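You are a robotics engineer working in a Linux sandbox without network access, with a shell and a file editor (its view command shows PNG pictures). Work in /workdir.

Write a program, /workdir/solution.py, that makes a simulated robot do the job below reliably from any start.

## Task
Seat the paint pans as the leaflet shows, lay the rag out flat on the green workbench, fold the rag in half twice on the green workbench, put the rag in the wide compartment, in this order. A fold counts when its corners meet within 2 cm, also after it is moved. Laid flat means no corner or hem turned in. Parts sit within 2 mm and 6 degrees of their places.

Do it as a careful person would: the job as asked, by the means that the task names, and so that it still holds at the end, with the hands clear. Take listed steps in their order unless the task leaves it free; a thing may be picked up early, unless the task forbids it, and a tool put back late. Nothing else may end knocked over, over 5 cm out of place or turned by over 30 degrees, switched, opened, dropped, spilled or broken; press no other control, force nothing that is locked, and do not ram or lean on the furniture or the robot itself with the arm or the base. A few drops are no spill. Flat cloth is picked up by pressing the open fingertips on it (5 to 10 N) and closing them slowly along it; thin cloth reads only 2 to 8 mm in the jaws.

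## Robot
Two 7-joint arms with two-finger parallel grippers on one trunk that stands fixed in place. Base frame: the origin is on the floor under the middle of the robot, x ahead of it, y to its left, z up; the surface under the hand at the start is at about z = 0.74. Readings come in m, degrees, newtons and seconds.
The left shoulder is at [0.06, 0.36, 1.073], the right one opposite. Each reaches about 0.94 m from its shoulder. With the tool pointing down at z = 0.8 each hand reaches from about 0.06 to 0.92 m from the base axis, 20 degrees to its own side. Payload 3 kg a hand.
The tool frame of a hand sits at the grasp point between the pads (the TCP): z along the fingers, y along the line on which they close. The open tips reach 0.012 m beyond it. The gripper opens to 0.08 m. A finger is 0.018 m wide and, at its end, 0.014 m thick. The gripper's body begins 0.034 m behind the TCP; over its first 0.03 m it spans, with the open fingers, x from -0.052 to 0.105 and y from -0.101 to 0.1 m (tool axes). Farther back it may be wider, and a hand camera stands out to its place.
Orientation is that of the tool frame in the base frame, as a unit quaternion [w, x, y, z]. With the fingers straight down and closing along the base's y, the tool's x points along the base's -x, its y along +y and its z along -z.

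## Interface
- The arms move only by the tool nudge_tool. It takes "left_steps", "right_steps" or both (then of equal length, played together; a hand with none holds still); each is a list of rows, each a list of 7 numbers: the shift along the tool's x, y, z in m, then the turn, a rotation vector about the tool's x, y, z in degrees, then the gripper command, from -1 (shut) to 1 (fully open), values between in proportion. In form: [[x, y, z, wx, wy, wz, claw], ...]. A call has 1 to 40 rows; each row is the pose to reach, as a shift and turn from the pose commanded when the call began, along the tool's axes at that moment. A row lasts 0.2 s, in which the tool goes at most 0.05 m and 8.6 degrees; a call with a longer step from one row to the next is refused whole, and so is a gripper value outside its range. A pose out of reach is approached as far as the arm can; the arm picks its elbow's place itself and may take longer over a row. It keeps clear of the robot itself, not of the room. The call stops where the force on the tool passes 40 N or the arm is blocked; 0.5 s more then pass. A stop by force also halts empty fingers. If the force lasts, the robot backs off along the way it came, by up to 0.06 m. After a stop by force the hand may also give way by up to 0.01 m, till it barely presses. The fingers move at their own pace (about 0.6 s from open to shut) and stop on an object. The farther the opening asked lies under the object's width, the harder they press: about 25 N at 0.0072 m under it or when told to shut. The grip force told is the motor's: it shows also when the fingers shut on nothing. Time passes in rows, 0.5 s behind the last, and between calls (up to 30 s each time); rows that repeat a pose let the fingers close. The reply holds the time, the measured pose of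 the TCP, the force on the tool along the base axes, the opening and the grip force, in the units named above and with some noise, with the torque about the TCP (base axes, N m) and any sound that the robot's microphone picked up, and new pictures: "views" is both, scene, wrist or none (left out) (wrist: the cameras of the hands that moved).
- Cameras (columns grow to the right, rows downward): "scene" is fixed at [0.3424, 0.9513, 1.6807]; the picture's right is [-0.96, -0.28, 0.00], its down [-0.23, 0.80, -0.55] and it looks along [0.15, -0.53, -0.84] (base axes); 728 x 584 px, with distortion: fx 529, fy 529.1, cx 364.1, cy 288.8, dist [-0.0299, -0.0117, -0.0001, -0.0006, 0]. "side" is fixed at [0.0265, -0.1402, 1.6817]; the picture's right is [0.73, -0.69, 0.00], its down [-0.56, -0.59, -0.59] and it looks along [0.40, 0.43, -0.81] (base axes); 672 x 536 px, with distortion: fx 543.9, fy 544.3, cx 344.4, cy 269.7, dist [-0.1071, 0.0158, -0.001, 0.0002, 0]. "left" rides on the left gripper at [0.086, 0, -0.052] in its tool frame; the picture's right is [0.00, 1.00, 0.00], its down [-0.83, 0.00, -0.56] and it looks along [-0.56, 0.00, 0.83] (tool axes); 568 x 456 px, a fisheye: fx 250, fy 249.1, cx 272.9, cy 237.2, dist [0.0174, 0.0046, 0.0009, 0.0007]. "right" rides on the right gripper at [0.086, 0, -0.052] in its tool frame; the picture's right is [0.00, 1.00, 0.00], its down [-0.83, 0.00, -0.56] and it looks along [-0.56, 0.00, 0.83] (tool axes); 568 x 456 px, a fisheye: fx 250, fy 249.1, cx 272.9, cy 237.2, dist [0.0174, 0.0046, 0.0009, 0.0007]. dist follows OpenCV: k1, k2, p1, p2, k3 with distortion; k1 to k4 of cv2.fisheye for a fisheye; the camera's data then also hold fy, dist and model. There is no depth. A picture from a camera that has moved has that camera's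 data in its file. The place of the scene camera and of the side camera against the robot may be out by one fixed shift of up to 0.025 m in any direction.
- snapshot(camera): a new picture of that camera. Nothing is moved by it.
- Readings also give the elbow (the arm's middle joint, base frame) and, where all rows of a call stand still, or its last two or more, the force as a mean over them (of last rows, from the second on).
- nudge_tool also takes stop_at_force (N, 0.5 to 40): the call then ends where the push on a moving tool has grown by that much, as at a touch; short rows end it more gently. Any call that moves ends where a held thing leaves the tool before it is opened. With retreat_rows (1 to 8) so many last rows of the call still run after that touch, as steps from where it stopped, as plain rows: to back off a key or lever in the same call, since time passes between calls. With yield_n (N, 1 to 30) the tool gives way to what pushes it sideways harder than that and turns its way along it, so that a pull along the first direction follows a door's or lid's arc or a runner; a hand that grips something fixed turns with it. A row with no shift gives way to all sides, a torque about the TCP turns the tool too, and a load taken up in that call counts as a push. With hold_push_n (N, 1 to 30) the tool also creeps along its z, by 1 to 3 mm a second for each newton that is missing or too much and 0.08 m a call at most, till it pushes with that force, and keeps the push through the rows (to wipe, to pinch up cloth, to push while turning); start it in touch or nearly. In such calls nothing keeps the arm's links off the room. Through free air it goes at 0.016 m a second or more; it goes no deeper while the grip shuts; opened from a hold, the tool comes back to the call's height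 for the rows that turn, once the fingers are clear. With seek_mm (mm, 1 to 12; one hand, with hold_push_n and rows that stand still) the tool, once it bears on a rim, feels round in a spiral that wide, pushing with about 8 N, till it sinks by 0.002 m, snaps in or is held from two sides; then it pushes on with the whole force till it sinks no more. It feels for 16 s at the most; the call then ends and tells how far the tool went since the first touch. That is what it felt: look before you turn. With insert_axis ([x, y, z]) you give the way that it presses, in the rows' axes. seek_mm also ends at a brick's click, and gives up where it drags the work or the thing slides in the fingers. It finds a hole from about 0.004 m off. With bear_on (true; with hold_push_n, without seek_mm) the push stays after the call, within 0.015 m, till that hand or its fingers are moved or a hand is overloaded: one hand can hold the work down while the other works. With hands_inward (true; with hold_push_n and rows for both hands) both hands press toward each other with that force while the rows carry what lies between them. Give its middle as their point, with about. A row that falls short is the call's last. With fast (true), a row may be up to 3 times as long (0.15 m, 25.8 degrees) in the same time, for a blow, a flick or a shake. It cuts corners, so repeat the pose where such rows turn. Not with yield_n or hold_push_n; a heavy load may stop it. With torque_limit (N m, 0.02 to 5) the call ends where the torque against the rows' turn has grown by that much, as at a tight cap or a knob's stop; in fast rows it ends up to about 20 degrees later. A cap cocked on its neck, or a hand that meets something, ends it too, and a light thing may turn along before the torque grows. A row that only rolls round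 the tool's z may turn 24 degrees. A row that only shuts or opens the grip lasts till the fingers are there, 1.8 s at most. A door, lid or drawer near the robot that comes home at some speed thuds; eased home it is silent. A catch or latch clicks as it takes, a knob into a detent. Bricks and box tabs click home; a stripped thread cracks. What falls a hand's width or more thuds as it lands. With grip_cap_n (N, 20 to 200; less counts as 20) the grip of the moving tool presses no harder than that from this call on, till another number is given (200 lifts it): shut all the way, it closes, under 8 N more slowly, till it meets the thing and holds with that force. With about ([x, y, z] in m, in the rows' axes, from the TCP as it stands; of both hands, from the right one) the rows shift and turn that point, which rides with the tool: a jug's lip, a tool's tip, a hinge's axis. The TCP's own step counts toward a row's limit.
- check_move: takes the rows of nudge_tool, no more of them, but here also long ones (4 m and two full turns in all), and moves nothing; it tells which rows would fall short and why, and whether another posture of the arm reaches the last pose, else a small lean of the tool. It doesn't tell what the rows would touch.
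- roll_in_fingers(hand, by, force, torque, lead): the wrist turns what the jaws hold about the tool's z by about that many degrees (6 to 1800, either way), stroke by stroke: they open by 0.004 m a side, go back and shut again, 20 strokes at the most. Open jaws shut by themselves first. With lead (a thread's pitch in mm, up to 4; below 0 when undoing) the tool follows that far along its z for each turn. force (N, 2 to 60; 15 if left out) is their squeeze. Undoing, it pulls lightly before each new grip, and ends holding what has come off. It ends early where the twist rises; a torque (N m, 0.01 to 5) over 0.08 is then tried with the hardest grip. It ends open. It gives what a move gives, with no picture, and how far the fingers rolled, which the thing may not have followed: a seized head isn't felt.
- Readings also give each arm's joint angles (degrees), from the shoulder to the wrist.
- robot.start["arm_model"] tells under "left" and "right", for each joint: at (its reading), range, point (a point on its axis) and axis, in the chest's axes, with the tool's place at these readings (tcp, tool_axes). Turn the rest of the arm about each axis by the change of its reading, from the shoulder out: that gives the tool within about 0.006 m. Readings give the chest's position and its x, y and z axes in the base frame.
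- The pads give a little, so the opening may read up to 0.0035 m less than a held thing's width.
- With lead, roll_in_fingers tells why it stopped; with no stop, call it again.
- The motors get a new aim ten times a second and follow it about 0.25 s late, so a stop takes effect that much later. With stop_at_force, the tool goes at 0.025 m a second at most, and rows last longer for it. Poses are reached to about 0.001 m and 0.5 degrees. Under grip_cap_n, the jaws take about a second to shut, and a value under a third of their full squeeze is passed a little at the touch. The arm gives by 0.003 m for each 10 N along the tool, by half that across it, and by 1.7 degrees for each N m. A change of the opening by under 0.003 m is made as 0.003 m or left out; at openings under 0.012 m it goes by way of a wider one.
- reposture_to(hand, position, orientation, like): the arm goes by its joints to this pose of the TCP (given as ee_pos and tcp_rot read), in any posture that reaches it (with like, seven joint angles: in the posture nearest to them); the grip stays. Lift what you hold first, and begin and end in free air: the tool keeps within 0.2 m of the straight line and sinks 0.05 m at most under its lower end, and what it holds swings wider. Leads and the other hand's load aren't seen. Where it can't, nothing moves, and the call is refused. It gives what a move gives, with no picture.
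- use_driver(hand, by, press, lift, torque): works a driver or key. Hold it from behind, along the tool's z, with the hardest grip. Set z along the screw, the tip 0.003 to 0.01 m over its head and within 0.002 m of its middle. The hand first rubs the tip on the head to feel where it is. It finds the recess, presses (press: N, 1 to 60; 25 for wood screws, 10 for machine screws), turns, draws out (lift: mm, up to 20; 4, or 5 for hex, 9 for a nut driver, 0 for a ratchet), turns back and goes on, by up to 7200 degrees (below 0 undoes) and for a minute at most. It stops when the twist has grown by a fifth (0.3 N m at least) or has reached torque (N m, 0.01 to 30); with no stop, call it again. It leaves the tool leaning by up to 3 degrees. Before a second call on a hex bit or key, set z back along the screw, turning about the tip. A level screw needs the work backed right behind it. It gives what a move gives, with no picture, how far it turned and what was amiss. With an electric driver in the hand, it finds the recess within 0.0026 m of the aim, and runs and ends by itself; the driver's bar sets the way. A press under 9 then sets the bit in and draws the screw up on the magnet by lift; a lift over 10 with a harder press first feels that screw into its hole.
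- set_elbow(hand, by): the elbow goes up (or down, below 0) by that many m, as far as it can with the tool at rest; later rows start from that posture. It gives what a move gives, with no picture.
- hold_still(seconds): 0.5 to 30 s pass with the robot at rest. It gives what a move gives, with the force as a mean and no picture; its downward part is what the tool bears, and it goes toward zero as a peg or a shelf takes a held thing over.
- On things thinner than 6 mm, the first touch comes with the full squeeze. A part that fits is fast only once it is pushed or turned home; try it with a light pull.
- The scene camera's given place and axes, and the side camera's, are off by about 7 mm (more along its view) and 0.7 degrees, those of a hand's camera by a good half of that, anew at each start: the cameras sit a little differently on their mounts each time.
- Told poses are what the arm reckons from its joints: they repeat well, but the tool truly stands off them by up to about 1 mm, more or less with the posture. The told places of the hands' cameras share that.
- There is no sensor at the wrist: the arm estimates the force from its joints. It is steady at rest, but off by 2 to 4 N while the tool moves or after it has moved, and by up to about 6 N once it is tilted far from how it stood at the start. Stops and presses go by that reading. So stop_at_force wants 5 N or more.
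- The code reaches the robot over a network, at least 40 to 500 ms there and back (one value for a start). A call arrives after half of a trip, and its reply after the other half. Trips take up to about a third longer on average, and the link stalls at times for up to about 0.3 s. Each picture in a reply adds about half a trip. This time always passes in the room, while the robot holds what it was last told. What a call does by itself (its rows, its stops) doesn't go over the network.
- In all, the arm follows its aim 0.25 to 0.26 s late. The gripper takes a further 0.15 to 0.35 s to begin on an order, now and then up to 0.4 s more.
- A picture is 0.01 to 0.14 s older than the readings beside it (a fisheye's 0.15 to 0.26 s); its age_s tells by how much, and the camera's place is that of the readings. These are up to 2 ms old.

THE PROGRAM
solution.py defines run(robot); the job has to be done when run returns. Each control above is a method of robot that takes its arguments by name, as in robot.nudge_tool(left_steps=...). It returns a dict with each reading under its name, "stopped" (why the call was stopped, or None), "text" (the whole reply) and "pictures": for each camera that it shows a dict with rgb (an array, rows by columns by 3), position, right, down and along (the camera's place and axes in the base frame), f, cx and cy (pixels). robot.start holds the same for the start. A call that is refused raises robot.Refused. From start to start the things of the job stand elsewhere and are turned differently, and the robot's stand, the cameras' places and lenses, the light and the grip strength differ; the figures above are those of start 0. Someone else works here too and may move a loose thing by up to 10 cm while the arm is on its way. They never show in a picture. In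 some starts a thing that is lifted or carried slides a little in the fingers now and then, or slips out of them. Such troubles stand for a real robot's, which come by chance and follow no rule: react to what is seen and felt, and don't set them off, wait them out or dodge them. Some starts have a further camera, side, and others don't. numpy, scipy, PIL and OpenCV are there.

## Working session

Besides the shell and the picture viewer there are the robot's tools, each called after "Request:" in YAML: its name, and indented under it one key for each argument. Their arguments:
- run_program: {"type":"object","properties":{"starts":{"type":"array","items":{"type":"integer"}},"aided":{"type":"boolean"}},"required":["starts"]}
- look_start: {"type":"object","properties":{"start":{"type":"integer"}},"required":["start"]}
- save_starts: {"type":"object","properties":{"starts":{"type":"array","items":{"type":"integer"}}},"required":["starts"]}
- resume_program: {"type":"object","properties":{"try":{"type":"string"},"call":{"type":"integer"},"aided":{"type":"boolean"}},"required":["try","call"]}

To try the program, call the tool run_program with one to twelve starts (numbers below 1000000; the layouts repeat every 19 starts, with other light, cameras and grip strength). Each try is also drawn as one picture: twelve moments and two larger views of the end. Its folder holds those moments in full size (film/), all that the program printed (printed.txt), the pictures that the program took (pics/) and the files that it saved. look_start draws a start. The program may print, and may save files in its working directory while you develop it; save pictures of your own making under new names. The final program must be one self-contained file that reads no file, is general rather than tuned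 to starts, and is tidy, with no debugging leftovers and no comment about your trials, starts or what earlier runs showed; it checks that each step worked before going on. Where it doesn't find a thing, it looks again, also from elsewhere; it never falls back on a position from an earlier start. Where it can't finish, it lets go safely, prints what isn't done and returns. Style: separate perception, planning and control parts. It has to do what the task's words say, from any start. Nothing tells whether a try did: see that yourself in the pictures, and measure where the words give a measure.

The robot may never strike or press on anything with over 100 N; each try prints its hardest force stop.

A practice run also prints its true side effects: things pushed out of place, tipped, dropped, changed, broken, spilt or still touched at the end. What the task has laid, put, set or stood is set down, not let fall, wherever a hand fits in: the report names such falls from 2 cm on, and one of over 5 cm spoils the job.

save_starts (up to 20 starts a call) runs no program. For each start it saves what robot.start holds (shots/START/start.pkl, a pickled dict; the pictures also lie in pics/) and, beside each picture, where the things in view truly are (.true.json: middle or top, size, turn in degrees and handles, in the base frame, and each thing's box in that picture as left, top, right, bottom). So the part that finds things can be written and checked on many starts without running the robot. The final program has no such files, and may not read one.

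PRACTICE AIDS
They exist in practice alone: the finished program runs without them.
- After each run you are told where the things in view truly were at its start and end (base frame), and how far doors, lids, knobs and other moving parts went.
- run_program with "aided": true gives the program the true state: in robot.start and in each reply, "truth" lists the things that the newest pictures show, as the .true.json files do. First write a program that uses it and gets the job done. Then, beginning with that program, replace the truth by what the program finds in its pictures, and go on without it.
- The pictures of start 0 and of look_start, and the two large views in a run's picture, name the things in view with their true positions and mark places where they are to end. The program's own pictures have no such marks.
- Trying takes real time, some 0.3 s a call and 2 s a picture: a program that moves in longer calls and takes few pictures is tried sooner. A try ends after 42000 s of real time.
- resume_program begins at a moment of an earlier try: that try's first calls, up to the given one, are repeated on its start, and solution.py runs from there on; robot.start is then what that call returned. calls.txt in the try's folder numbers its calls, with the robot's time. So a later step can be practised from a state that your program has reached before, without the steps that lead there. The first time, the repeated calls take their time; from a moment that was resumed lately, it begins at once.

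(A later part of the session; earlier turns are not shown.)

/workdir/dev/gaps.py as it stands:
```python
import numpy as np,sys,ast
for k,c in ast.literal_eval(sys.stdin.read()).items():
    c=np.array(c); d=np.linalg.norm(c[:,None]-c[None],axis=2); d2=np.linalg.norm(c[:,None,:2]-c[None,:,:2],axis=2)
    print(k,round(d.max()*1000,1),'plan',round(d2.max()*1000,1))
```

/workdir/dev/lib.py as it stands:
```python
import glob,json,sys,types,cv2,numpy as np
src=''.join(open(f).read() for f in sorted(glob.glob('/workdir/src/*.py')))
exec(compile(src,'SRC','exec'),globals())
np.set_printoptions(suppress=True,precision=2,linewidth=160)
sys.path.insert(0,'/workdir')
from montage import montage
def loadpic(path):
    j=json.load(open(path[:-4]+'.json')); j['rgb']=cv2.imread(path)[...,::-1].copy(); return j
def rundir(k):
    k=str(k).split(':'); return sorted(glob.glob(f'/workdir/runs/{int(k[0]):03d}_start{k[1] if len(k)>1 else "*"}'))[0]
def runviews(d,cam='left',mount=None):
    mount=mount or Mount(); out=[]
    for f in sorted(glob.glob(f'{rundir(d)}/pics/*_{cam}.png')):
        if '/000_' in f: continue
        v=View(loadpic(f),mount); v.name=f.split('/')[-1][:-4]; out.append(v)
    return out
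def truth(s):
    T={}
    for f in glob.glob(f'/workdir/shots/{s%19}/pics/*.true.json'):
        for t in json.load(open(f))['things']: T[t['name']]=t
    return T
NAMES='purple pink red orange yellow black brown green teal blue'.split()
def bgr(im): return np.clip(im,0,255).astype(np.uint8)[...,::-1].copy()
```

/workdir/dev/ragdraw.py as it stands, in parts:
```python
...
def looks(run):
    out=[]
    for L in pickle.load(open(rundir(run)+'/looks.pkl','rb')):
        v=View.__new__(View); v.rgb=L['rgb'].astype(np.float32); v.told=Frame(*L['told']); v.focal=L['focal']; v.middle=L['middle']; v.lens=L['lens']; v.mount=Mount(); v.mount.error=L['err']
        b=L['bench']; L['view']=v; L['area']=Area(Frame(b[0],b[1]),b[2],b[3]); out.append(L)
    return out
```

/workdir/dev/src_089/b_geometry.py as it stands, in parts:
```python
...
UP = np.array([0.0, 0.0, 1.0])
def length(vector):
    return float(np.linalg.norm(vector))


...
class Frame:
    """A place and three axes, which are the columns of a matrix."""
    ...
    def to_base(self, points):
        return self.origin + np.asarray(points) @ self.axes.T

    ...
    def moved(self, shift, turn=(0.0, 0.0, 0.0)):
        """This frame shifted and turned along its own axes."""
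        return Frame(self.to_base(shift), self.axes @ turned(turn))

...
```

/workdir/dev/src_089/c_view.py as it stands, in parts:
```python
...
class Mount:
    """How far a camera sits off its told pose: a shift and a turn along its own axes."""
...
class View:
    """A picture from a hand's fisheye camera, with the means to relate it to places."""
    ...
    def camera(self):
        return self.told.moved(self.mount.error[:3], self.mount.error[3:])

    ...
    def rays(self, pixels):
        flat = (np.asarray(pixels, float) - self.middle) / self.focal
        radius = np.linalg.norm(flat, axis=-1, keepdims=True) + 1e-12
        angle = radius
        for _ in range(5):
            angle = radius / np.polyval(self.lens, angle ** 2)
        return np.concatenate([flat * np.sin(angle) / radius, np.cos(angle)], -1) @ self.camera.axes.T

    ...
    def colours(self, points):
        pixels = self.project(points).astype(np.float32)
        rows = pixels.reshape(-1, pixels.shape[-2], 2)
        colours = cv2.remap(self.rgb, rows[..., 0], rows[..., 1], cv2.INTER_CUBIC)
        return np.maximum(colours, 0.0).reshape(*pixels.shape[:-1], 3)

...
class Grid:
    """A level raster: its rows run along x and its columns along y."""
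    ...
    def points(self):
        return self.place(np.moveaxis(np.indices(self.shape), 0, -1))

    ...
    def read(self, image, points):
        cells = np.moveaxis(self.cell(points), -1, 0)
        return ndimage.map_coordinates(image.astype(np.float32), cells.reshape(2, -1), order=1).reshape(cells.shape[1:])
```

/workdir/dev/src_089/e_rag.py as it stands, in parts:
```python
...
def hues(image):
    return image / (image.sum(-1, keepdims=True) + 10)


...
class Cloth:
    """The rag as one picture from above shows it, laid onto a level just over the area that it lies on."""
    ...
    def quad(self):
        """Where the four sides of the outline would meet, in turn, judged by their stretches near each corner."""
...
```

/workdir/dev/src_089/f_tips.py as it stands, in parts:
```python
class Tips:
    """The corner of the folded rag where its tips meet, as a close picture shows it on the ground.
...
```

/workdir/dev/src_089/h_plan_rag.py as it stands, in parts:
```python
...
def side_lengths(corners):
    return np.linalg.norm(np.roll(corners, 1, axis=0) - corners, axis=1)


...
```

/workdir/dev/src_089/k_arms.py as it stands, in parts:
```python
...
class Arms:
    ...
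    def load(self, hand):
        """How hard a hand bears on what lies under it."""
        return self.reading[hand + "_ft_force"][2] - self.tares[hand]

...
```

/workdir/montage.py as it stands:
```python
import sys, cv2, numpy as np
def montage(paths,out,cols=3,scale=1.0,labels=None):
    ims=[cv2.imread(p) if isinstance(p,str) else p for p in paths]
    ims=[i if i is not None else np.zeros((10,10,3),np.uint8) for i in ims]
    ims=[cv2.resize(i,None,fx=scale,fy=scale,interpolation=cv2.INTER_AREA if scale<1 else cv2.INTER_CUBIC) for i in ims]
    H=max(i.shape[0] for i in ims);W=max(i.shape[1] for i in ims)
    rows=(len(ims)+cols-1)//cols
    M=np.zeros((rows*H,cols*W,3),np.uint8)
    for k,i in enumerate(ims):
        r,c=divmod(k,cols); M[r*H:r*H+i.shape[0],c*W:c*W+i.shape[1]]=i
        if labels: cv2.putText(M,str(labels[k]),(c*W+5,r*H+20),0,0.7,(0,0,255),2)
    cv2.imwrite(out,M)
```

View /workdir/v/a.png

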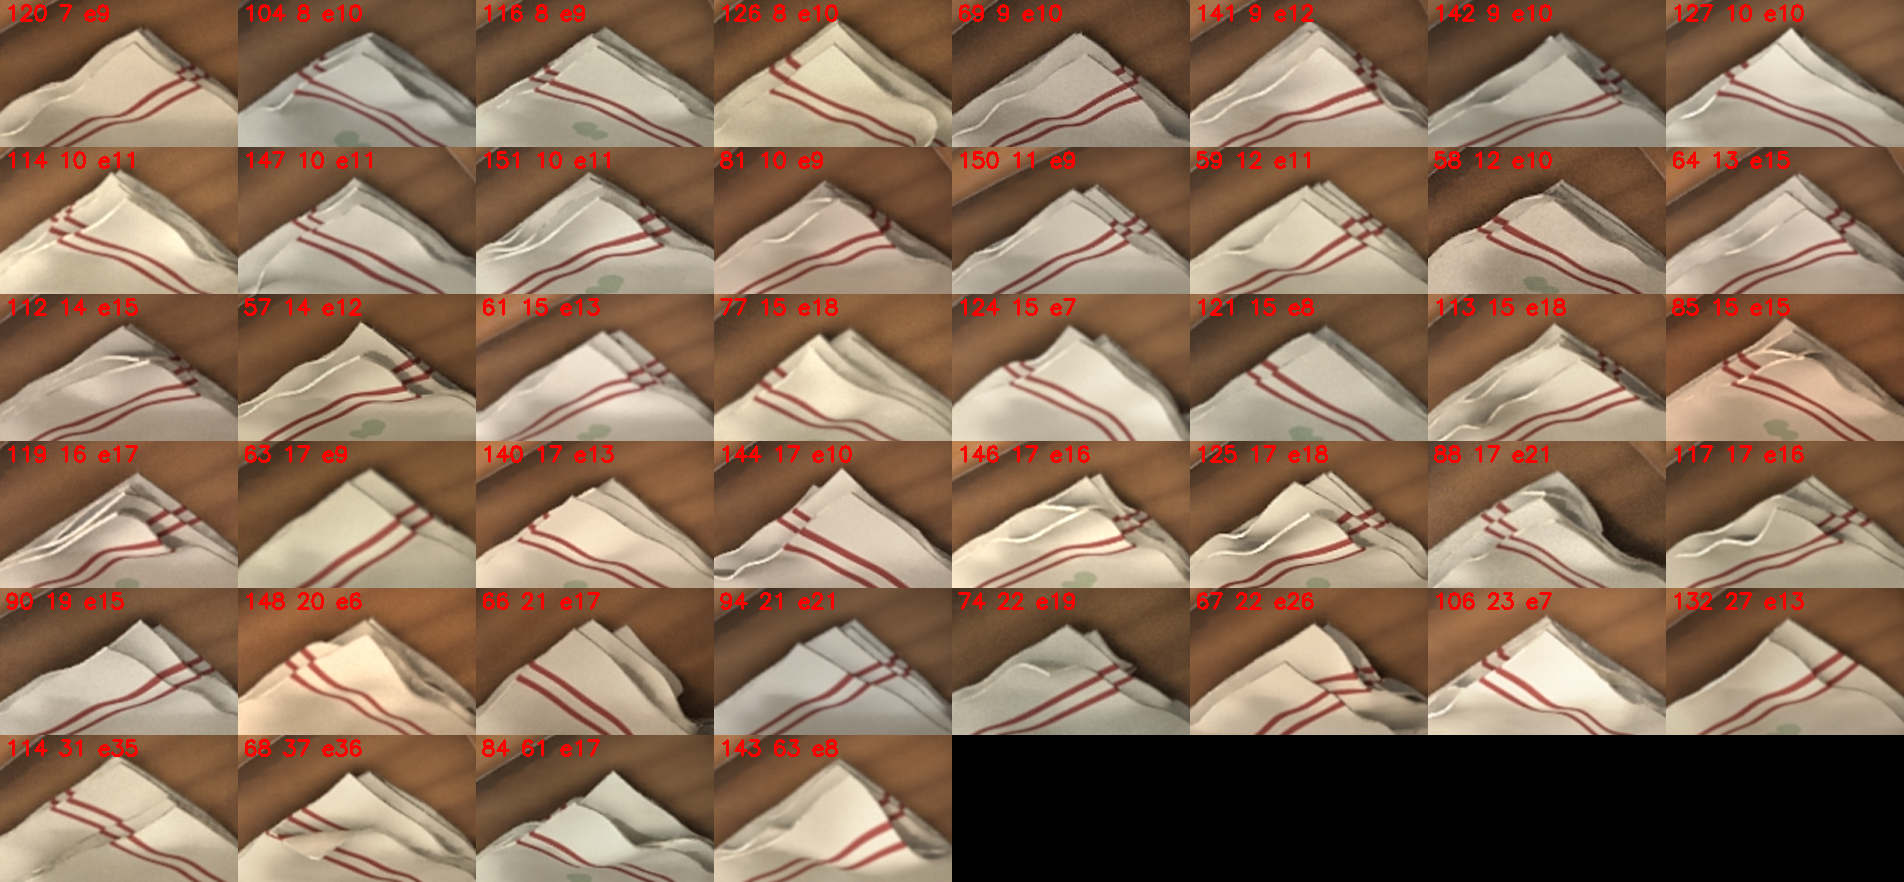

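```bash
cd /workdir; cat > /tmp/r3.py <<'E'
exec(open('/workdir/dev/lib.py').read())
import pickle
D=pickle.load(open('/tmp/ridge.pkl','rb'))
def prof(aslant,steep,corner):
    spots=Grid([0.04,0.0],np.array([0.04,0.06]),0.008,0.001).points()
    eye=steep.camera.origin; rays=corner.to_base(spots)-eye
    def red(view,pts):
        r=hues(view.colours(pts))@np.float32([1,-1,0]); r=r-np.median(r[45:75,45:75])
        return np.clip(r,0,None)
    def mean(im): return cv2.GaussianBlur(im.astype(np.float32),(0,0),4.0)
    R=red(steep,eye+rays)
    hs=np.arange(-0.002,0.03,0.001); sc=[]
    for h in hs:
        A=red(aslant,eye+rays*((corner.origin[2]+h-eye[2])/rays[...,2:]))
        sc.append((mean(A*R)-mean(A)*mean(R))/np.sqrt((mean(A*A)-mean(A)**2+1e-4)*(mean(R*R)-mean(R)**2+1e-4)))
    sc=np.array(sc); H=hs[sc.argmax(0)]
    inside=spots[...,0]-abs(spots[...,1])>0.012
    m=(R>0.07)&inside&(sc.max(0)>.6)
    s=np.sign((spots[...,1]*m).sum())
    u=(spots[...,0]+s*spots[...,1])/2**.5
    return np.array([np.median(H[m&(abs(u-k)<.005)]) if (m&(abs(u-k)<.005)).sum()>5 else np.nan for k in np.arange(.015,.08,.01)])*1e3
for tag in('padc','close'):
  rows=[]
  for d in D:
    if d['tag']!=tag or d['gap']!=d['gap']: continue
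    c=Frame(*d['corner']); a,b=[View(p,Mount()) for p in d['views']]
    ga,gb=Tips(a,c).gap,Tips(b,c).gap; est=np.hypot(gb,max(0,ga-gb))
    if est>.018: continue
    p=prof(a,b,c); rows.append((np.nanmax(np.append(p[:4],-9)),d['id'],d['gap']*1e3,est*1e3,p))
  print(tag)
  for r in sorted(rows,key=lambda r:-r[0]): print('%3.0f %-12s gap %2.0f est %2.0f'%r[:4],' '.join('%2.0f'%x if x==x else ' -' for x in r[4]),'BAD' if r[2]>20 else '')
E
python /tmp/r3.py
```

```text
padc
 13 059:69       gap  9 est  9  7  8 10 13  4  4  4 
 13 89:143/366   gap 63 est  8 12 12  2 13  4  4  3 BAD
 10 070:84       gap 62 est  7 10 10 10  6  5  4  3 BAD
 10 080:106      gap 20 est  9  9  9 10  6  5  7  8 
  9 070:77       gap  8 est 13  9  9  9  5  5  6  7 
  9 084:123      gap 18 est 12  9  6  5  7 10 10  1 
  9 084:125      gap 14 est 14  9  8  7  6  7  6  4 
  9 89:148/1154  gap 20 est  3  9  8  8  8  7  6  6 BAD
  8 059:57       gap 13 est 13  8  6  5  5  4  3  3 
  8 059:58       gap 16 est  5  8  7  7  7  6  5  3 
  8 059:63       gap 10 est 10  8  7  7  7  7  4  4 
  8 070:81       gap 11 est  6  7  8  8  4  4  4  3 
  8 070:85       gap 13 est 17  8  7  6  6  5  5  5 
  8 084:114      gap  9 est  5  8  7  6  6  6  6  6 
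  8 084:124      gap 12 est  7  8  7  6  5  4  4  4 
  8 89:147/406   gap 10 est 12  5  6  6  8  8  6  4 
  8 89:151/512   gap 10 est 11  8  7  6  5  4  3  4 
  7 059:59       gap 11 est  7  7  7  7  4  4  4  4 
  7 059:66       gap 18 est  7  6  7  7  5  5  8 10 
  7 070:88       gap 15 est 13  7  7  7  7  5  3  3 
  7 070:90       gap 11 est 10  7  6  6  6  7  6  6 
  7 070:93       gap  9 est  7  5  6  7  4  4  4  3 
  7 081:100      gap  9 est 11  6  7  7  4  3  4  4 
  7 081:111      gap 10 est  8  6  7  7  5  4  4  3 
  7 081:112      gap 14 est 13  7  6  5  4  3  3  2 
  7 081:114      gap 13 est 13  0  6  5  7  8  9  8 
  7 081:115      gap 15 est 18  7  7  6  5  5  4  4 
  7 081:116      gap  9 est  7  7  6  6  6  6  6  5 
  7 084:121      gap 19 est  8  7  6  6  5  4  3  4 
  7 89:142/1796  gap  9 est  7  7  7  7  6  5  5  5 
  7 89:144/860   gap 17 est 17  7  6  7  7  8  8  9 
  7 89:146/403   gap 17 est 15  7  5  4  3  3  3  3 
  6 059:64       gap 14 est 15  6  6  5  3  2  2  3 
  6 081:104      gap  7 est  6  6  5  3  3  3  4  6 
  6 081:112      gap 13 est 14  5  5  6  6  6  5  3 
  6 081:113      gap 15 est 17  -  -  6  5  8  -  - 
  6 081:118      gap  8 est 10  6  5  4  3  3  2  2 
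  6 084:119      gap 14 est 10  2  5  5  6  5  4  2 
  6 084:120      gap  8 est  7  5  6  6  5  5  5  6 
  6 084:127      gap 10 est 10  5  5  6  6  4  3  3 
  6 89:141/640   gap  9 est 10  6  6  6  3  3  3  2 
  5 059:61       gap 14 est  8  5  4  4  3  3  4  4 
  5 084:126      gap 12 est 10  5  5  5  4  3  2  2 
  5 89:140/397   gap 17 est  9  4  5  5  4  4  4  3 
  4 070:94       gap  7 est  9  4  4  3  2  2  3  3 
  3 89:150/421   gap 11 est  7  3  3  2  3  3  3  4 
close
 14 89:143/397   gap 63 est  8 14 13 13  5  5  4  4 BAD
 13 059:63       gap 17 est  9  8 10 11 13 13 15 15 
 13 059:66       gap 21 est 17  7 10 13 13  2  5 28 BAD
 12 059:59       gap 12 est 11  6  7  8 12  4  4  4 
 12 070:84       gap 61 est 17  9 11 12 11  5  4  4 BAD
 12 89:144/887   gap 17 est 10 10 10 10 12 11 12 14 
 11 081:104      gap  8 est 10  5 11  3  3  3  5  5 
 11 89:142/1822  gap  9 est 10  8  0 11  3  4  4  4 
 10 080:106      gap 23 est  7 10 10  3  6  7  9  9 BAD
 10 084:125      gap 17 est 18 10  9  7  6  6  7  6 
 10 084:119      gap 16 est 17 10  5  5  6  7  6  3 
  9 070:77       gap 15 est 18  9  9  9  4  4  5  5 
  9 084:117      gap 17 est 16  9  7  7  5  5  5  4 
  8 070:90       gap 19 est 15  8  7  6  6  6  6  5 
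  8 89:141/668   gap  9 est 12  8  7  5  3  3  3  2 
  8 89:146/431   gap 17 est 16  8 -1  3  3  3  3  3 
  8 89:148/1181  gap 20 est  6  8  5  5  6  5  5  6 BAD
  7 059:69       gap  9 est 10  6  7  7  4  3  3  3 
  7 084:114      gap 10 est 11  7  4  3  3  3  4  5 
  7 084:120      gap  7 est  9  6  7  5  4  5  5  7 
  7 084:121      gap 15 est  8  7  6  6  6  5  4  4 
  6 059:58       gap 12 est 10  6  5  5  6  5  4  3 
  6 070:81       gap 10 est  9  6  6  5  4  4  3  3 
  6 081:112      gap 14 est 15  5  4  5  6  5  4  3 
  6 084:124      gap 15 est  7  6  6  6  6  8 12 15 
  6 084:126      gap  8 est 10  6  6  5  4  4  4  3 
  6 087:132      gap 27 est 13  6  6  4  4  5  5  4 BAD
  5 059:64       gap 13 est 15  5  5  4  3  2  2  3 
  5 070:85       gap 15 est 15  5  3  3  3  4  4  5 
  5 081:113      gap 15 est 18  -  -  5  5  -  -  - 
  5 081:116      gap  8 est  9  5  4  3  4  4  4  4 
  5 084:127      gap 10 est 10  5  4  4  3  3  2  3 
  5 89:140/427   gap 17 est 13  5  5  5  3  2  2  2 
  5 89:147/434   gap 10 est 11  4  4  4  5  4  3  2 
  5 89:150/450   gap 11 est  9  5  4  3  3  3  3  4 
  5 89:151/541   gap 10 est 11  5  4  4  4  3  3  3 
  4 059:57       gap 14 est 12  1  4  4  4  4  3  3 
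  4 059:61       gap 15 est 13  4  3  3  2  3  4  3 
```

```bash
cd /workdir; cat > /tmp/r4.py <<'E'
exec(open('/workdir/dev/lib.py').read())
import pickle
D=pickle.load(open('/tmp/ridge.pkl','rb'))
def sh(views,corner,mid,half):
    def likeness(height):
        spots = corner.to_base(Grid([mid, 0], np.array(half), height, 0.001).points())
        return np.corrcoef([(hues(view.colours(spots)) @ [1, -1, 0]).ravel() for view in views])[0, 1]
    h=max(np.arange(0, 0.02, 0.00025), key=likeness)
    return h*1e3,likeness(h)
for tag in('padc','close'):
  rows=[]
  for d in D:
    if d['tag']!=tag: continue
    c=Frame(*d['corner']); a,b=[View(p,Mount()) for p in d['views']]
    ga,gb=Tips(a,c).gap,Tips(b,c).gap; est=np.hypot(gb,max(0,ga-gb))
    if est>.018: continue
    r=[sh((a,b),c,m,h) for m,h in((.039,(.013,.013)),(.042,(.016,.016)),(.036,(.01,.01)),(.045,(.012,.02)))]
    rows.append((r[0][0],d['id'],d['gap']*1e3,est*1e3,r))
  print(tag,len(rows))
  rows.sort(key=lambda r:-r[0])
  for r in rows[:16]: print('%4.1f %-12s gap %2.0f est %2.0f'%r[:4],' '.join('%4.1f(%.2f)'%x for x in r[4]),'BAD' if r[2]>20 else '')
  print(' rest',' '.join('%.1f(%.2f)'%r[4][0] for r in rows[16:]))
E
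python /tmp/r4.py; ls runs/089_start144/film | tail -4; python - <<'E'
exec(open('/workdir/dev/lib.py').read())
fs=sorted(glob.glob(rundir('89:144')+'/pics/*_left.png'),key=lambda f:int(f.split('/')[-1].split('_')[0]))[-5:]
montage(fs+[sorted(glob.glob(rundir('89:144')+'/film/*'))[-1]],'/workdir/v/a.png',3,1)
E
```

```text
padc 48
12.0 89:143/366   gap 63 est  8 12.0(0.68) 12.0(0.66) 11.8(0.77) 12.5(0.69) BAD
10.0 070:84       gap 62 est  7 10.0(0.78) 10.0(0.74) 10.2(0.89) 10.2(0.62) BAD
 8.8 059:69       gap  9 est  9  8.8(0.61)  8.5(0.47)  8.5(0.72)  8.8(0.44) 
 8.8 070:77       gap  8 est 13  8.8(0.76)  8.8(0.64)  9.0(0.88)  8.8(0.59) 
 8.8 080:106      gap 20 est  9  8.8(0.73)  8.8(0.64)  9.0(0.85)  8.8(0.58) 
 8.2 89:148/1154  gap 20 est  3  8.2(0.86)  8.2(0.86)  8.5(0.87)  8.0(0.89) BAD
 8.0 084:125      gap 14 est 14  8.0(0.69)  8.0(0.60)  8.0(0.82)  7.5(0.66) 
 7.8 070:81       gap 11 est  6  7.8(0.81)  7.8(0.68)  8.0(0.89)  7.8(0.58) 
 7.5 059:58       gap 16 est  5  7.5(0.91)  7.5(0.88)  7.5(0.93)  7.5(0.90) 
 7.5 059:63       gap 10 est 10  7.5(0.93)  7.5(0.93)  7.2(0.95)  7.5(0.93) 
 7.5 081:113      gap 15 est 17  7.5(0.96)  7.2(0.81)  8.2(0.84)  7.5(0.83) 
 7.2 084:124      gap 12 est  7  7.2(0.81)  7.2(0.74)  7.5(0.89)  6.8(0.73) 
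 7.0 059:59       gap 11 est  7  7.0(0.78)  6.8(0.68)  7.2(0.88)  6.8(0.56) 
 7.0 070:85       gap 13 est 17  7.0(0.79)  6.8(0.77)  7.2(0.84)  6.5(0.84) 
 7.0 070:88       gap 15 est 13  7.0(0.92)  7.2(0.87)  7.0(0.95)  7.2(0.88) 
 7.0 084:114      gap  9 est  5  7.0(0.79)  7.0(0.78)  7.0(0.84)  6.5(0.84) 
 rest 7.0(0.89) 7.0(0.70) 6.8(0.90) 6.8(0.50) 6.8(0.90) 6.5(0.83) 6.5(0.82) 6.5(0.83) 6.2(0.72) 6.2(0.82) 6.2(0.79) 6.2(0.90) 6.2(0.89) 6.2(0.92) 6.0(0.92) 6.0(0.91) 5.8(0.95) 5.8(0.56) 5.8(0.91) 5.5(0.81) 5.5(0.57) 5.5(0.88) 5.2(0.88) 5.0(0.84) 5.0(0.94) 5.0(0.89) 5.0(0.54) 4.8(0.56) 4.2(0.92) 4.2(0.55) 3.5(0.84) 2.5(0.94)
close 38
12.8 89:143/397   gap 63 est  8 12.8(0.67) 13.0(0.63) 12.5(0.78) 13.2(0.69) BAD
11.2 89:144/887   gap 17 est 10 11.2(0.73) 11.5(0.71) 10.8(0.78) 11.5(0.75) 
11.0 070:84       gap 61 est 17 11.0(0.75) 10.8(0.63) 11.2(0.91) 10.8(0.60) BAD
10.8 059:66       gap 21 est 17 10.8(0.56) 11.5(0.44)  8.5(0.74) 11.5(0.52) BAD
10.2 080:106      gap 23 est  7 10.2(0.67) 10.2(0.59) 10.2(0.82) 10.0(0.49) BAD
10.0 059:63       gap 17 est  9 10.0(0.73) 10.0(0.65)  9.5(0.80) 11.0(0.72) 
 9.0 084:125      gap 17 est 18  9.0(0.46)  9.0(0.35)  9.0(0.66) 15.0(0.32) 
 8.8 070:77       gap 15 est 18  8.8(0.76)  8.5(0.59)  9.0(0.95)  8.5(0.62) 
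 7.2 084:117      gap 17 est 16  7.2(0.74)  7.0(0.64)  7.5(0.78)  6.8(0.72) 
 7.0 059:59       gap 12 est 11  7.0(0.78)  6.8(0.68)  7.0(0.82)  6.8(0.62) 
 7.0 059:69       gap  9 est 10  7.0(0.76)  6.8(0.62)  7.5(0.91)  6.5(0.56) 
 7.0 070:90       gap 19 est 15  7.0(0.63)  6.5(0.65)  7.2(0.70)  6.5(0.69) 
 6.2 084:120      gap  7 est  9  6.2(0.67)  5.8(0.63)  7.0(0.80)  5.8(0.61) 
 6.2 084:121      gap 15 est  8  6.2(0.95)  6.2(0.94)  6.5(0.96)  6.2(0.94) 
 6.2 89:141/668   gap  9 est 12  6.2(0.59)  6.2(0.44)  6.2(0.78)  5.5(0.37) 
 6.0 084:124      gap 15 est  7  6.0(0.97)  6.0(0.97)  6.0(0.97)  6.0(0.97) 
 rest 6.0(0.89) 6.0(0.63) 5.8(0.83) 5.8(0.86) 5.5(0.85) 5.2(0.89) 5.2(0.74) 5.0(0.77) 5.0(0.38) 4.8(0.97) 4.2(0.47) 4.2(0.90) 4.2(0.70) 3.8(0.69) 3.8(0.45) 3.8(0.38) 3.8(0.87) 3.5(0.53) 3.5(0.78) 3.3(0.87) 3.3(0.71) 0.5(0.45)
08_1121s.png
09_1387s.png
10_1718s.png
11_2092s.png
numpy/_core/fromnumeric.py:3860: RuntimeWarning: Mean of empty slice.
  return _methods._mean(a, axis=axis, dtype=dtype,
numpy/_core/_methods.py:144: RuntimeWarning: invalid value encountered in divide
  ret = ret.dtype.type(ret / rcount)
```

View /workdir/v/a.png

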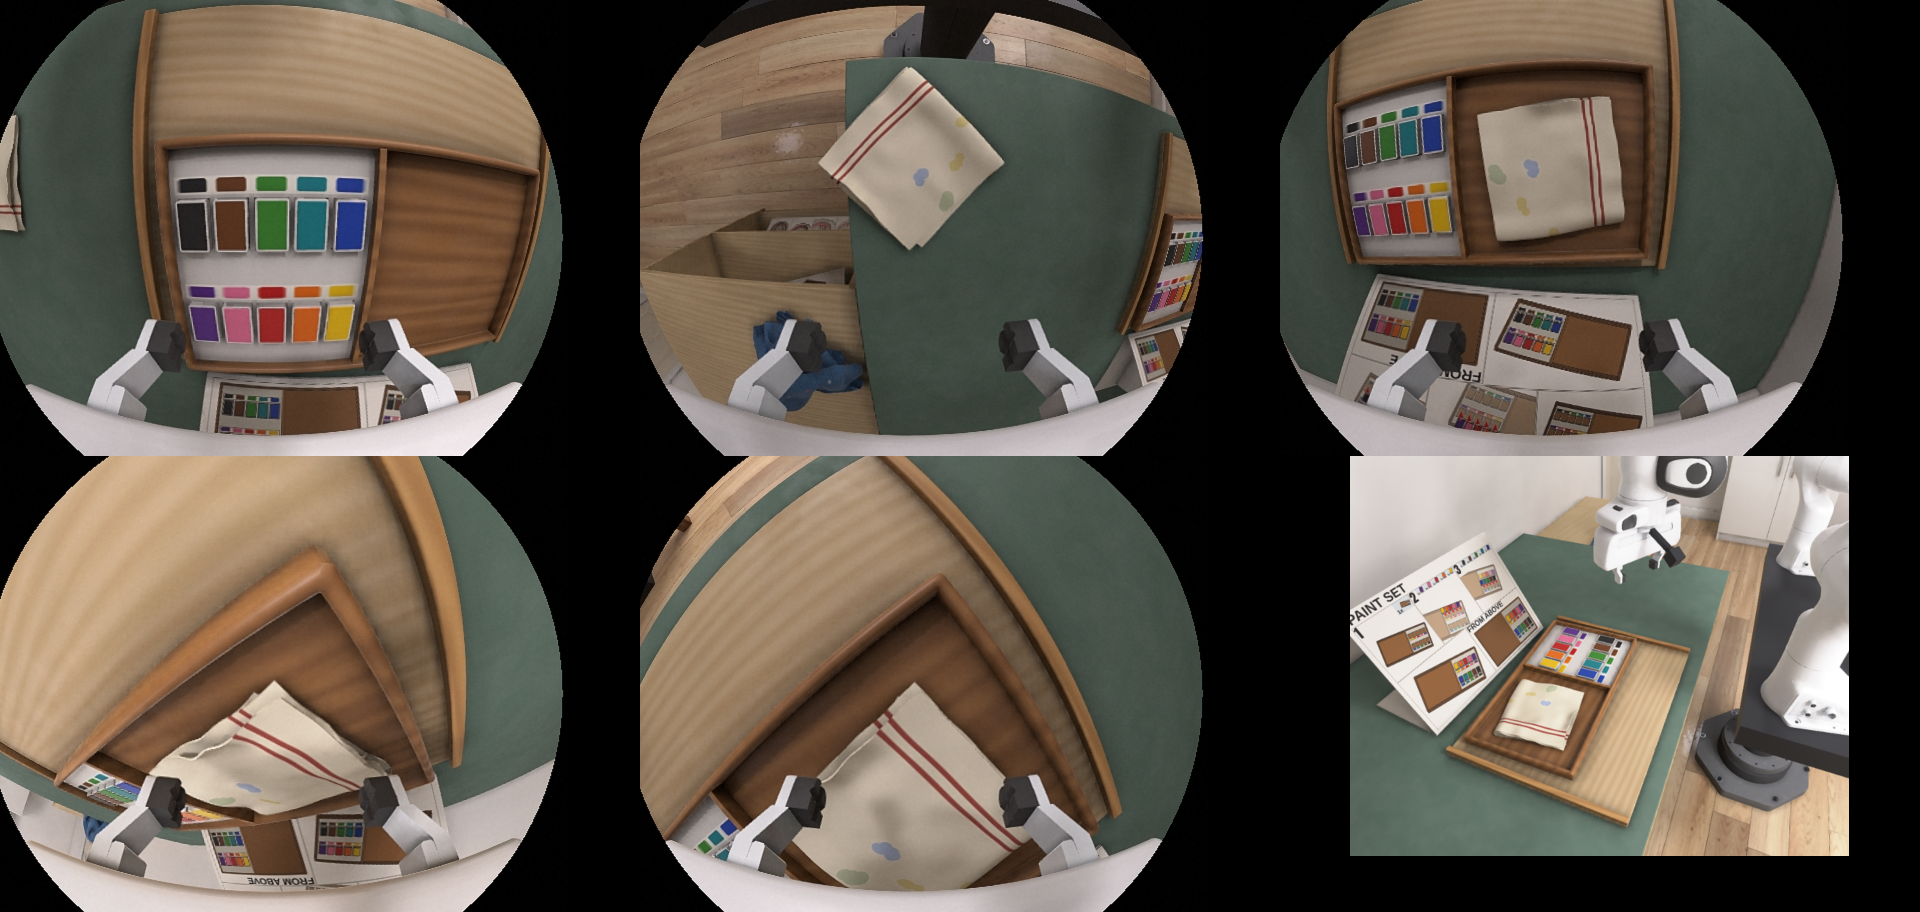

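Request:
save_starts:
  starts: [5000,5001,5002,5003,5004,5005,5006,5007,5008,5009,5010,5011,5012,5013,5014,5015,5016,5017,5018,5019]

```text
shots/5000: start.pkl, pics/000_scene.true.json, pics/000_right.true.json, pics/000_left.true.json, pics/000_side.true.json
shots/5001: start.pkl, pics/000_scene.true.json, pics/000_right.true.json, pics/000_left.true.json, pics/000_side.true.json
shots/5002: start.pkl, pics/000_scene.true.json, pics/000_right.true.json, pics/000_left.true.json, pics/000_side.true.json
shots/5003: start.pkl, pics/000_scene.true.json, pics/000_right.true.json, pics/000_left.true.json, pics/000_side.true.json
shots/5004: start.pkl, pics/000_scene.true.json, pics/000_right.true.json, pics/000_left.true.json, pics/000_side.true.json
shots/5005: start.pkl, pics/000_scene.true.json, pics/000_right.true.json, pics/000_left.true.json, pics/000_side.true.json
shots/5006: start.pkl, pics/000_scene.true.json, pics/000_right.true.json, pics/000_left.true.json, pics/000_side.true.json
shots/5007: start.pkl, pics/000_scene.true.json, pics/000_right.true.json, pics/000_left.true.json, pics/000_side.true.json
shots/5008: start.pkl, pics/000_scene.true.json, pics/000_right.true.json, pics/000_left.true.json, pics/000_side.true.json
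shots/5009: start.pkl, pics/000_scene.true.json, pics/000_right.true.json, pics/000_left.true.json, pics/000_side.true.json
shots/5010: start.pkl, pics/000_scene.true.json, pics/000_right.true.json, pics/000_left.true.json, pics/000_side.true.json
shots/5011: start.pkl, pics/000_scene.true.json, pics/000_right.true.json, pics/000_left.true.json, pics/000_side.true.json
shots/5012: start.pkl, pics/000_scene.true.json, pics/000_right.true.json, pics/000_left.true.json, pics/000_side.true.json
shots/5013: start.pkl, pics/000_scene.true.json, pics/000_right.true.json, pics/000_left.true.json, pics/000_side.true.json
shots/5014: start.pkl, pics/000_scene.true.json, pics/000_right.true.json, pics/000_left.true.json, pics/000_side.true.json
shots/5015: start.pkl, pics/000_scene.true.json, pics/000_right.true.json, pics/000_left.true.json, pics/000_side.true.json
shots/5016: start.pkl, pics/000_scene.true.json, pics/000_right.true.json, pics/000_left.true.json, pics/000_side.true.json
shots/5017: start.pkl, pics/000_scene.true.json, pics/000_right.true.json, pics/000_left.true.json, pics/000_side.true.json
shots/5018: start.pkl, pics/000_scene.true.json, pics/000_right.true.json, pics/000_left.true.json, pics/000_side.true.json
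shots/5019: start.pkl, pics/000_scene.true.json, pics/000_right.true.json, pics/000_left.true.json, pics/000_side.true.json
```

```bash
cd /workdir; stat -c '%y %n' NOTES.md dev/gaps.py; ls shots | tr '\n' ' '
```

```text
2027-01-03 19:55:12.955068795 +0000 NOTES.md
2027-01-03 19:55:12.599068778 +0000 dev/gaps.py
0 1 10 11 12 13 14 15 16 17 18 2 3 4 5 5000 5001 5002 5003 5004 5005 5006 5007 5008 5009 5010 5011 5012 5013 5014 5015 5016 5017 5018 5019 6 7 8 9 
```

```bash
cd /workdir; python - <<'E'
exec(open('/workdir/dev/lib.py').read())
fs=[f'shots/{s}/pics/000_left.png' for s in list(range(5000,5020))+list(range(19))]+[f'runs/089_start{s}/pics/000_left.png' for s in range(140,152)]
montage(fs,'v/a.png',9,.37,[f.split('/')[1][-4:] for f in fs])
for cam in('left','right','scene'):
    print(cam,' '.join('%d'%np.percentile(cv2.imread(f.replace('left',cam)).min(-1),98) for f in fs))
E
```

```text
left 236 228 242 201 235 225 206 179 234 227 199 200 210 212 223 232 254 191 223 241 234 221 196 213 242 214 235 229 224 223 216 200 223 241 235 237 191 228 227 198 219 239 239 202 126 255 201 249 220 221 212
right 235 212 234 241 221 229 251 234 229 196 231 233 253 250 199 242 219 211 206 240 230 216 221 221 234 195 229 224 228 212 249 222 223 232 228 232 196 206 248 228 254 224 192 168 191 221 181 222 180 220 254
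scene 217 226 237 255 237 255 246 247 244 244 250 226 229 238 230 241 255 241 248 241 225 255 255 253 255 232 246 242 244 229 235 243 249 254 254 249 200 255 243 255 239 255 255 248 218 241 255 242 253 238 248
```

View /workdir/v/a.png

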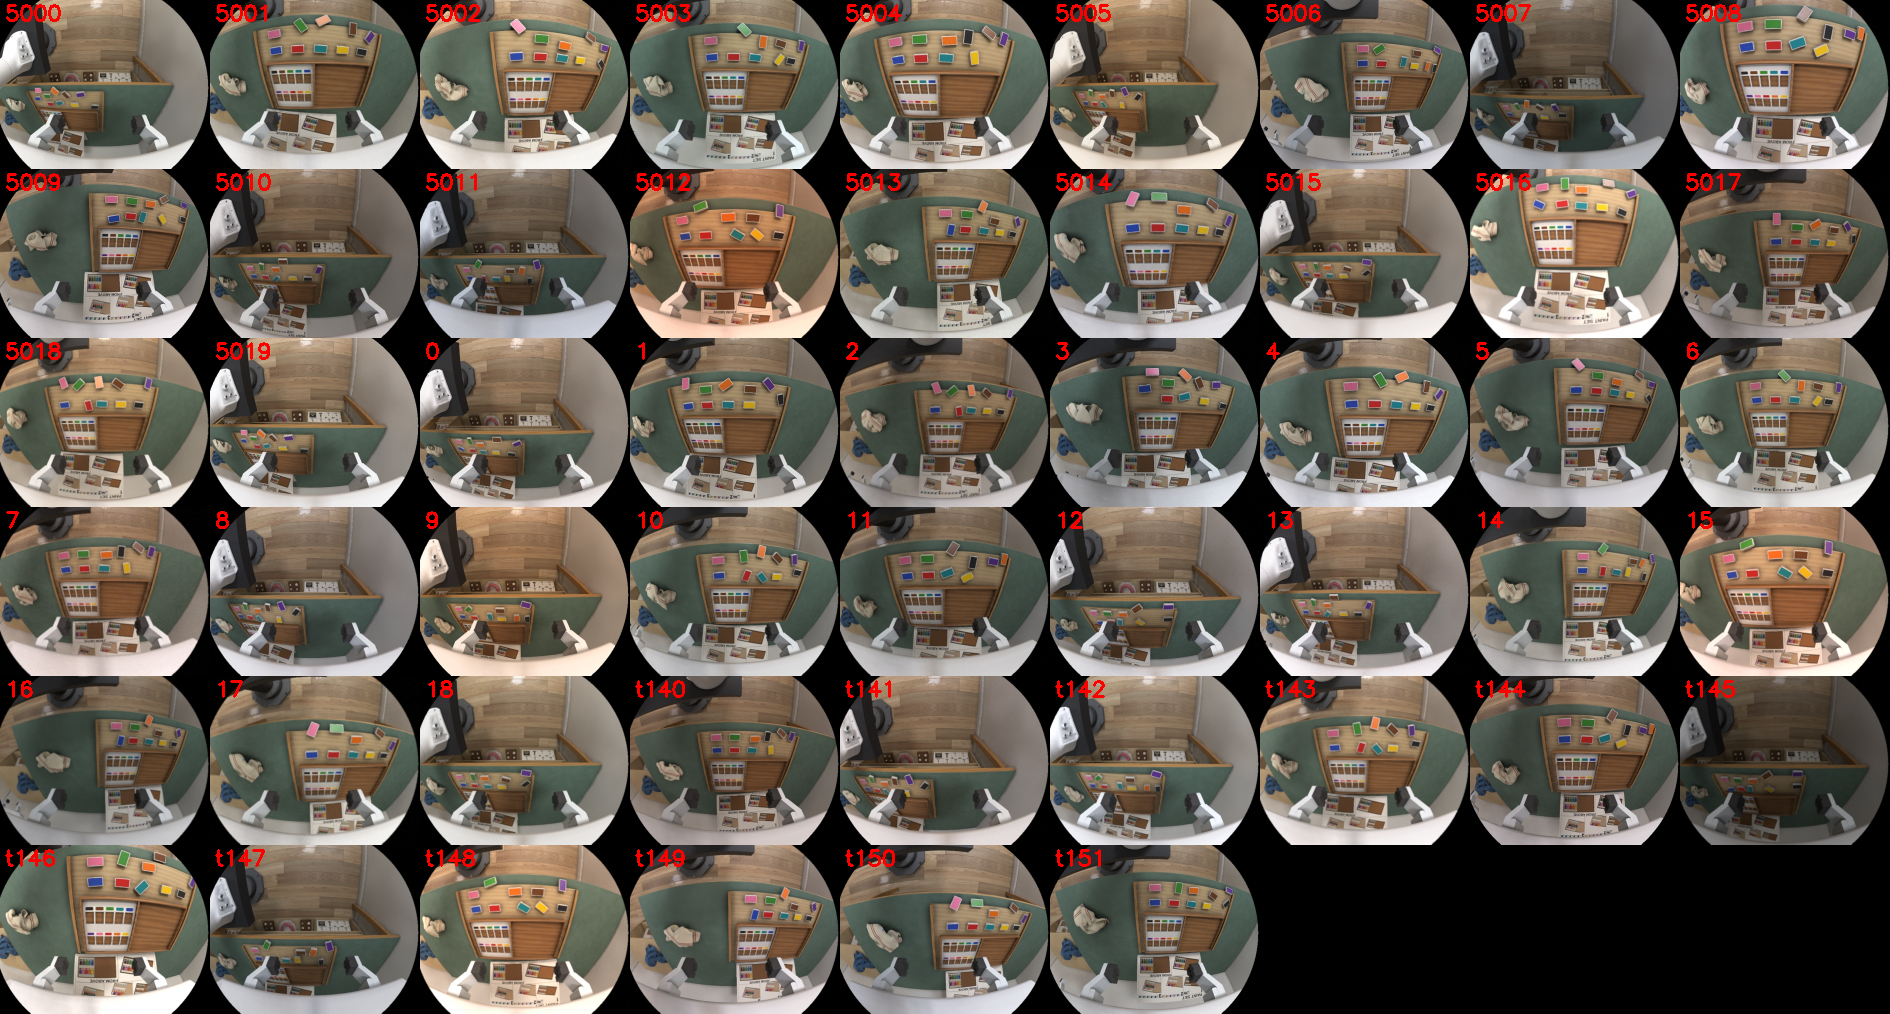

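```bash
cd /workdir; cat > dev/chain2.py <<'E'
exec(open('/workdir/dev/lib.py').read()); exec(open('/workdir/dev/ragdraw.py').read())
def sh(views,corner):
    def likeness(height):
        spots = corner.to_base(Grid([.039, 0], .013, height, 0.001).points())
        return np.corrcoef([(hues(view.colours(spots)) @ [1, -1, 0]).ravel() for view in views])[0, 1]
    return max(np.arange(0, 0.02, 0.00025), key=likeness)
rows=[]
for f in sorted(glob.glob('/workdir/runs/0[5-9]*/looks.pkl')):
    run,s=f.split('/')[-2].split('_start')
    if int(run)<59: continue
    try: Ls=looks(f'{int(run)}:{s}')
    except Exception as e: continue
    for i in range(len(Ls)-1):
        A,B=Ls[i],Ls[i+1]
        if A['tag']=='padc' and B['tag']=='padc' and 'corner' in A and A['truth'][0] is not None:
            corner=Frame(*A['corner']).moved([0,0,0],UP*(0 if A.get('diag') else 45))
            T=A['truth'][0]; gap=np.linalg.norm(T[:,None]-T,axis=-1).max()
            ga,gb=[Tips(L['view'],corner).gap for L in (A,B)]; est=np.hypot(gb,max(0,ga-gb)); h=sh([A['view'],B['view']],corner)
            j=max([k for k in range(i) if Ls[k]['layers']==1],default=-1)
            S=[L for L in Ls[j+1:i] if L['layers']==2 and L['truth'][0] is not None]
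            if not S: continue
            c=Cloth(S[0]['view'],S[0]['area'],2); Q=S[0]['truth'][0]; o=np.argsort(Q[:,1]); sl=np.sort(side_lengths(c.quad()))
            pr=lambda Q,a,b: length(Q[a]-Q[b])*1e3
            nxt=[L for L in Ls[i+2:i+9] if L['tag']=='close' and L['truth'][0] is not None]
            fin=np.linalg.norm(nxt[0]['truth'][0][:,None]-nxt[0]['truth'][0],axis=-1).max()*1e3 if nxt else np.nan
            rows.append((est>.018 or h>.008,gap*1e3,f'{run}:{s}',pr(Q,*o[:2]),pr(Q,*o[2:]),pr(T,*o[:2]),pr(T,*o[2:]),sl[0]*1e3,sl[1]*1e3,est*1e3,gb*1e3,h*1e3,fin))
for r in sorted(rows): print('rej%d gap %2.0f %-8s strip near %2.0f far %2.0f | pad near %2.0f far %2.0f | w %3.0f %3.0f | est %2.0f steep %2.0f h %4.1f fin %2.0f'%r)
E
python dev/chain2.py
```

```text
rej0 gap  7 081:104  strip near 12 far  4 | pad near  4 far  2 | w 153 156 | est  6 steep  4 h  4.2 fin  8
rej0 gap  7 070:94   strip near  6 far  4 | pad near  7 far  3 | w 159 159 | est  9 steep  9 h  3.5 fin 21
rej0 gap  8 084:120  strip near  7 far  5 | pad near  3 far  5 | w 156 160 | est  7 steep  7 h  6.2 fin  7
rej0 gap  8 081:118  strip near  8 far  5 | pad near  5 far  3 | w 158 159 | est 10 steep 10 h  4.8 fin nan
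rej0 gap  9 081:100  strip near 16 far  6 | pad near  6 far  5 | w 155 160 | est 11 steep  9 h  6.5 fin nan
rej0 gap  9 081:116  strip near  8 far  5 | pad near  4 far  5 | w 156 157 | est  7 steep  7 h  6.2 fin  8
rej0 gap  9 084:114  strip near  9 far  4 | pad near  6 far  4 | w 157 159 | est  5 steep  5 h  7.0 fin 10
rej0 gap  9 070:93   strip near  6 far  3 | pad near  5 far  4 | w 156 158 | est  7 steep  7 h  6.2 fin nan
rej0 gap 10 081:111  strip near  9 far  4 | pad near  5 far  2 | w 151 156 | est  8 steep  4 h  6.2 fin nan
rej0 gap 10 084:127  strip near  4 far  6 | pad near  6 far  6 | w 156 158 | est 10 steep  5 h  5.5 fin 10
rej0 gap 10 059:63   strip near  4 far  8 | pad near  7 far  4 | w 157 160 | est 10 steep 10 h  7.5 fin 17
rej0 gap 11 059:59   strip near  8 far  4 | pad near  4 far  5 | w 155 157 | est  7 steep  7 h  7.0 fin 12
rej0 gap 11 070:90   strip near  6 far  8 | pad near  8 far  6 | w 155 160 | est 10 steep 10 h  6.0 fin 19
rej0 gap 11 070:81   strip near  7 far  6 | pad near  2 far  5 | w 158 160 | est  6 steep  4 h  7.8 fin 10
rej0 gap 12 084:126  strip near  9 far  8 | pad near  8 far  9 | w 151 156 | est 10 steep  9 h  5.0 fin  8
rej0 gap 12 084:124  strip near  7 far  5 | pad near  6 far  4 | w 158 159 | est  7 steep  4 h  7.2 fin 15
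rej0 gap 13 081:112  strip near  9 far  9 | pad near  4 far  8 | w 158 160 | est 14 steep 12 h  5.0 fin 14
rej0 gap 13 059:57   strip near 17 far  6 | pad near 11 far  5 | w 158 159 | est 13 steep  3 h  6.2 fin 14
rej0 gap 13 070:85   strip near  3 far  8 | pad near  4 far  6 | w 157 158 | est 17 steep  7 h  7.0 fin 15
rej0 gap 13 081:114  strip near  5 far  9 | pad near  8 far  6 | w 154 159 | est 13 steep 10 h  5.8 fin nan
rej0 gap 14 084:119  strip near  5 far  6 | pad near  6 far  5 | w 155 157 | est 10 steep 10 h  5.5 fin 16
rej0 gap 14 084:125  strip near  9 far  5 | pad near 11 far  4 | w 154 158 | est 14 steep  9 h  8.0 fin 17
rej0 gap 14 059:61   strip near  6 far  3 | pad near  7 far  4 | w 158 158 | est  8 steep  6 h  4.2 fin 15
rej0 gap 14 059:64   strip near  5 far  6 | pad near 12 far  5 | w 155 158 | est 15 steep 12 h  5.8 fin 13
rej0 gap 14 081:112  strip near  4 far  6 | pad near  9 far  5 | w 158 159 | est 13 steep 10 h  5.5 fin nan
rej0 gap 15 081:115  strip near  4 far  3 | pad near  2 far  2 | w 158 160 | est 18 steep  3 h  6.5 fin nan
rej0 gap 15 081:113  strip near  3 far  7 | pad near 12 far  7 | w 156 159 | est 17 steep 16 h  7.5 fin 15
rej0 gap 15 070:88   strip near  4 far 10 | pad near  8 far  5 | w 157 160 | est 13 steep  9 h  7.0 fin 17
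rej0 gap 16 059:58   strip near  4 far  4 | pad near  2 far  4 | w 155 155 | est  5 steep  4 h  7.5 fin 12
rej0 gap 18 084:123  strip near  6 far  9 | pad near 10 far  6 | w 156 158 | est 12 steep 11 h  6.8 fin nan
rej0 gap 18 059:66   strip near  2 far 10 | pad near  5 far  5 | w 157 159 | est  7 steep  5 h  6.8 fin 21
rej0 gap 19 084:121  strip near  2 far 10 | pad near  4 far  8 | w 154 154 | est  8 steep  8 h  6.0 fin 15
rej1 gap  8 070:77   strip near  4 far  8 | pad near  5 far  6 | w 154 158 | est 13 steep 12 h  8.8 fin 15
rej1 gap  9 059:69   strip near  8 far  8 | pad near  8 far  5 | w 155 156 | est  9 steep  8 h  8.8 fin  9
rej1 gap 12 081:100  strip near  7 far  8 | pad near  7 far  6 | w 157 160 | est 19 steep  7 h  7.0 fin nan
rej1 gap 16 084:117  strip near  6 far  5 | pad near  5 far  3 | w 155 157 | est 19 steep 19 h  7.5 fin 17
rej1 gap 17 059:67   strip near  5 far  9 | pad near 17 far  8 | w 156 157 | est 20 steep 20 h  7.5 fin 22
rej1 gap 17 081:115  strip near  7 far  9 | pad near 17 far  6 | w 152 157 | est 20 steep 19 h  8.0 fin nan
rej1 gap 17 059:74   strip near  6 far 12 | pad near 17 far  7 | w 159 159 | est 21 steep 18 h  6.5 fin 22
rej1 gap 19 084:123  strip near  6 far  6 | pad near 11 far  5 | w 157 158 | est 21 steep 21 h  5.2 fin nan
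rej1 gap 19 070:84   strip near  4 far  5 | pad near  8 far  4 | w 153 156 | est 32 steep 32 h  7.5 fin nan
rej1 gap 19 081:111  strip near  5 far  6 | pad near 12 far  5 | w 153 158 | est 22 steep 20 h  5.5 fin nan
rej1 gap 20 084:119  strip near  9 far  9 | pad near 20 far  7 | w 157 158 | est 20 steep 20 h  8.0 fin nan
rej1 gap 21 084:106  strip near  6 far  3 | pad near 21 far  2 | w 156 160 | est 24 steep 13 h  4.0 fin nan
rej1 gap 24 081:118  strip near  2 far  8 | pad near 16 far  7 | w 155 157 | est 26 steep 25 h  4.2 fin nan
rej1 gap 24 084:114  strip near  5 far  8 | pad near 12 far  6 | w 154 159 | est 25 steep 22 h  4.8 fin nan
rej1 gap 24 081:104  strip near 26 far  8 | pad near 21 far  9 | w 157 159 | est 26 steep 26 h  4.0 fin nan
rej1 gap 30 081:114  strip near  4 far  3 | pad near  4 far  3 | w 158 159 | est 26 steep  3 h  8.5 fin 31
rej1 gap 30 059:68   strip near  5 far 11 | pad near 27 far 10 | w 157 160 | est 26 steep 23 h  5.2 fin 37
rej1 gap 62 070:84   strip near 13 far  6 | pad near 57 far  5 | w 156 157 | est  7 steep  7 h 10.0 fin 61
```

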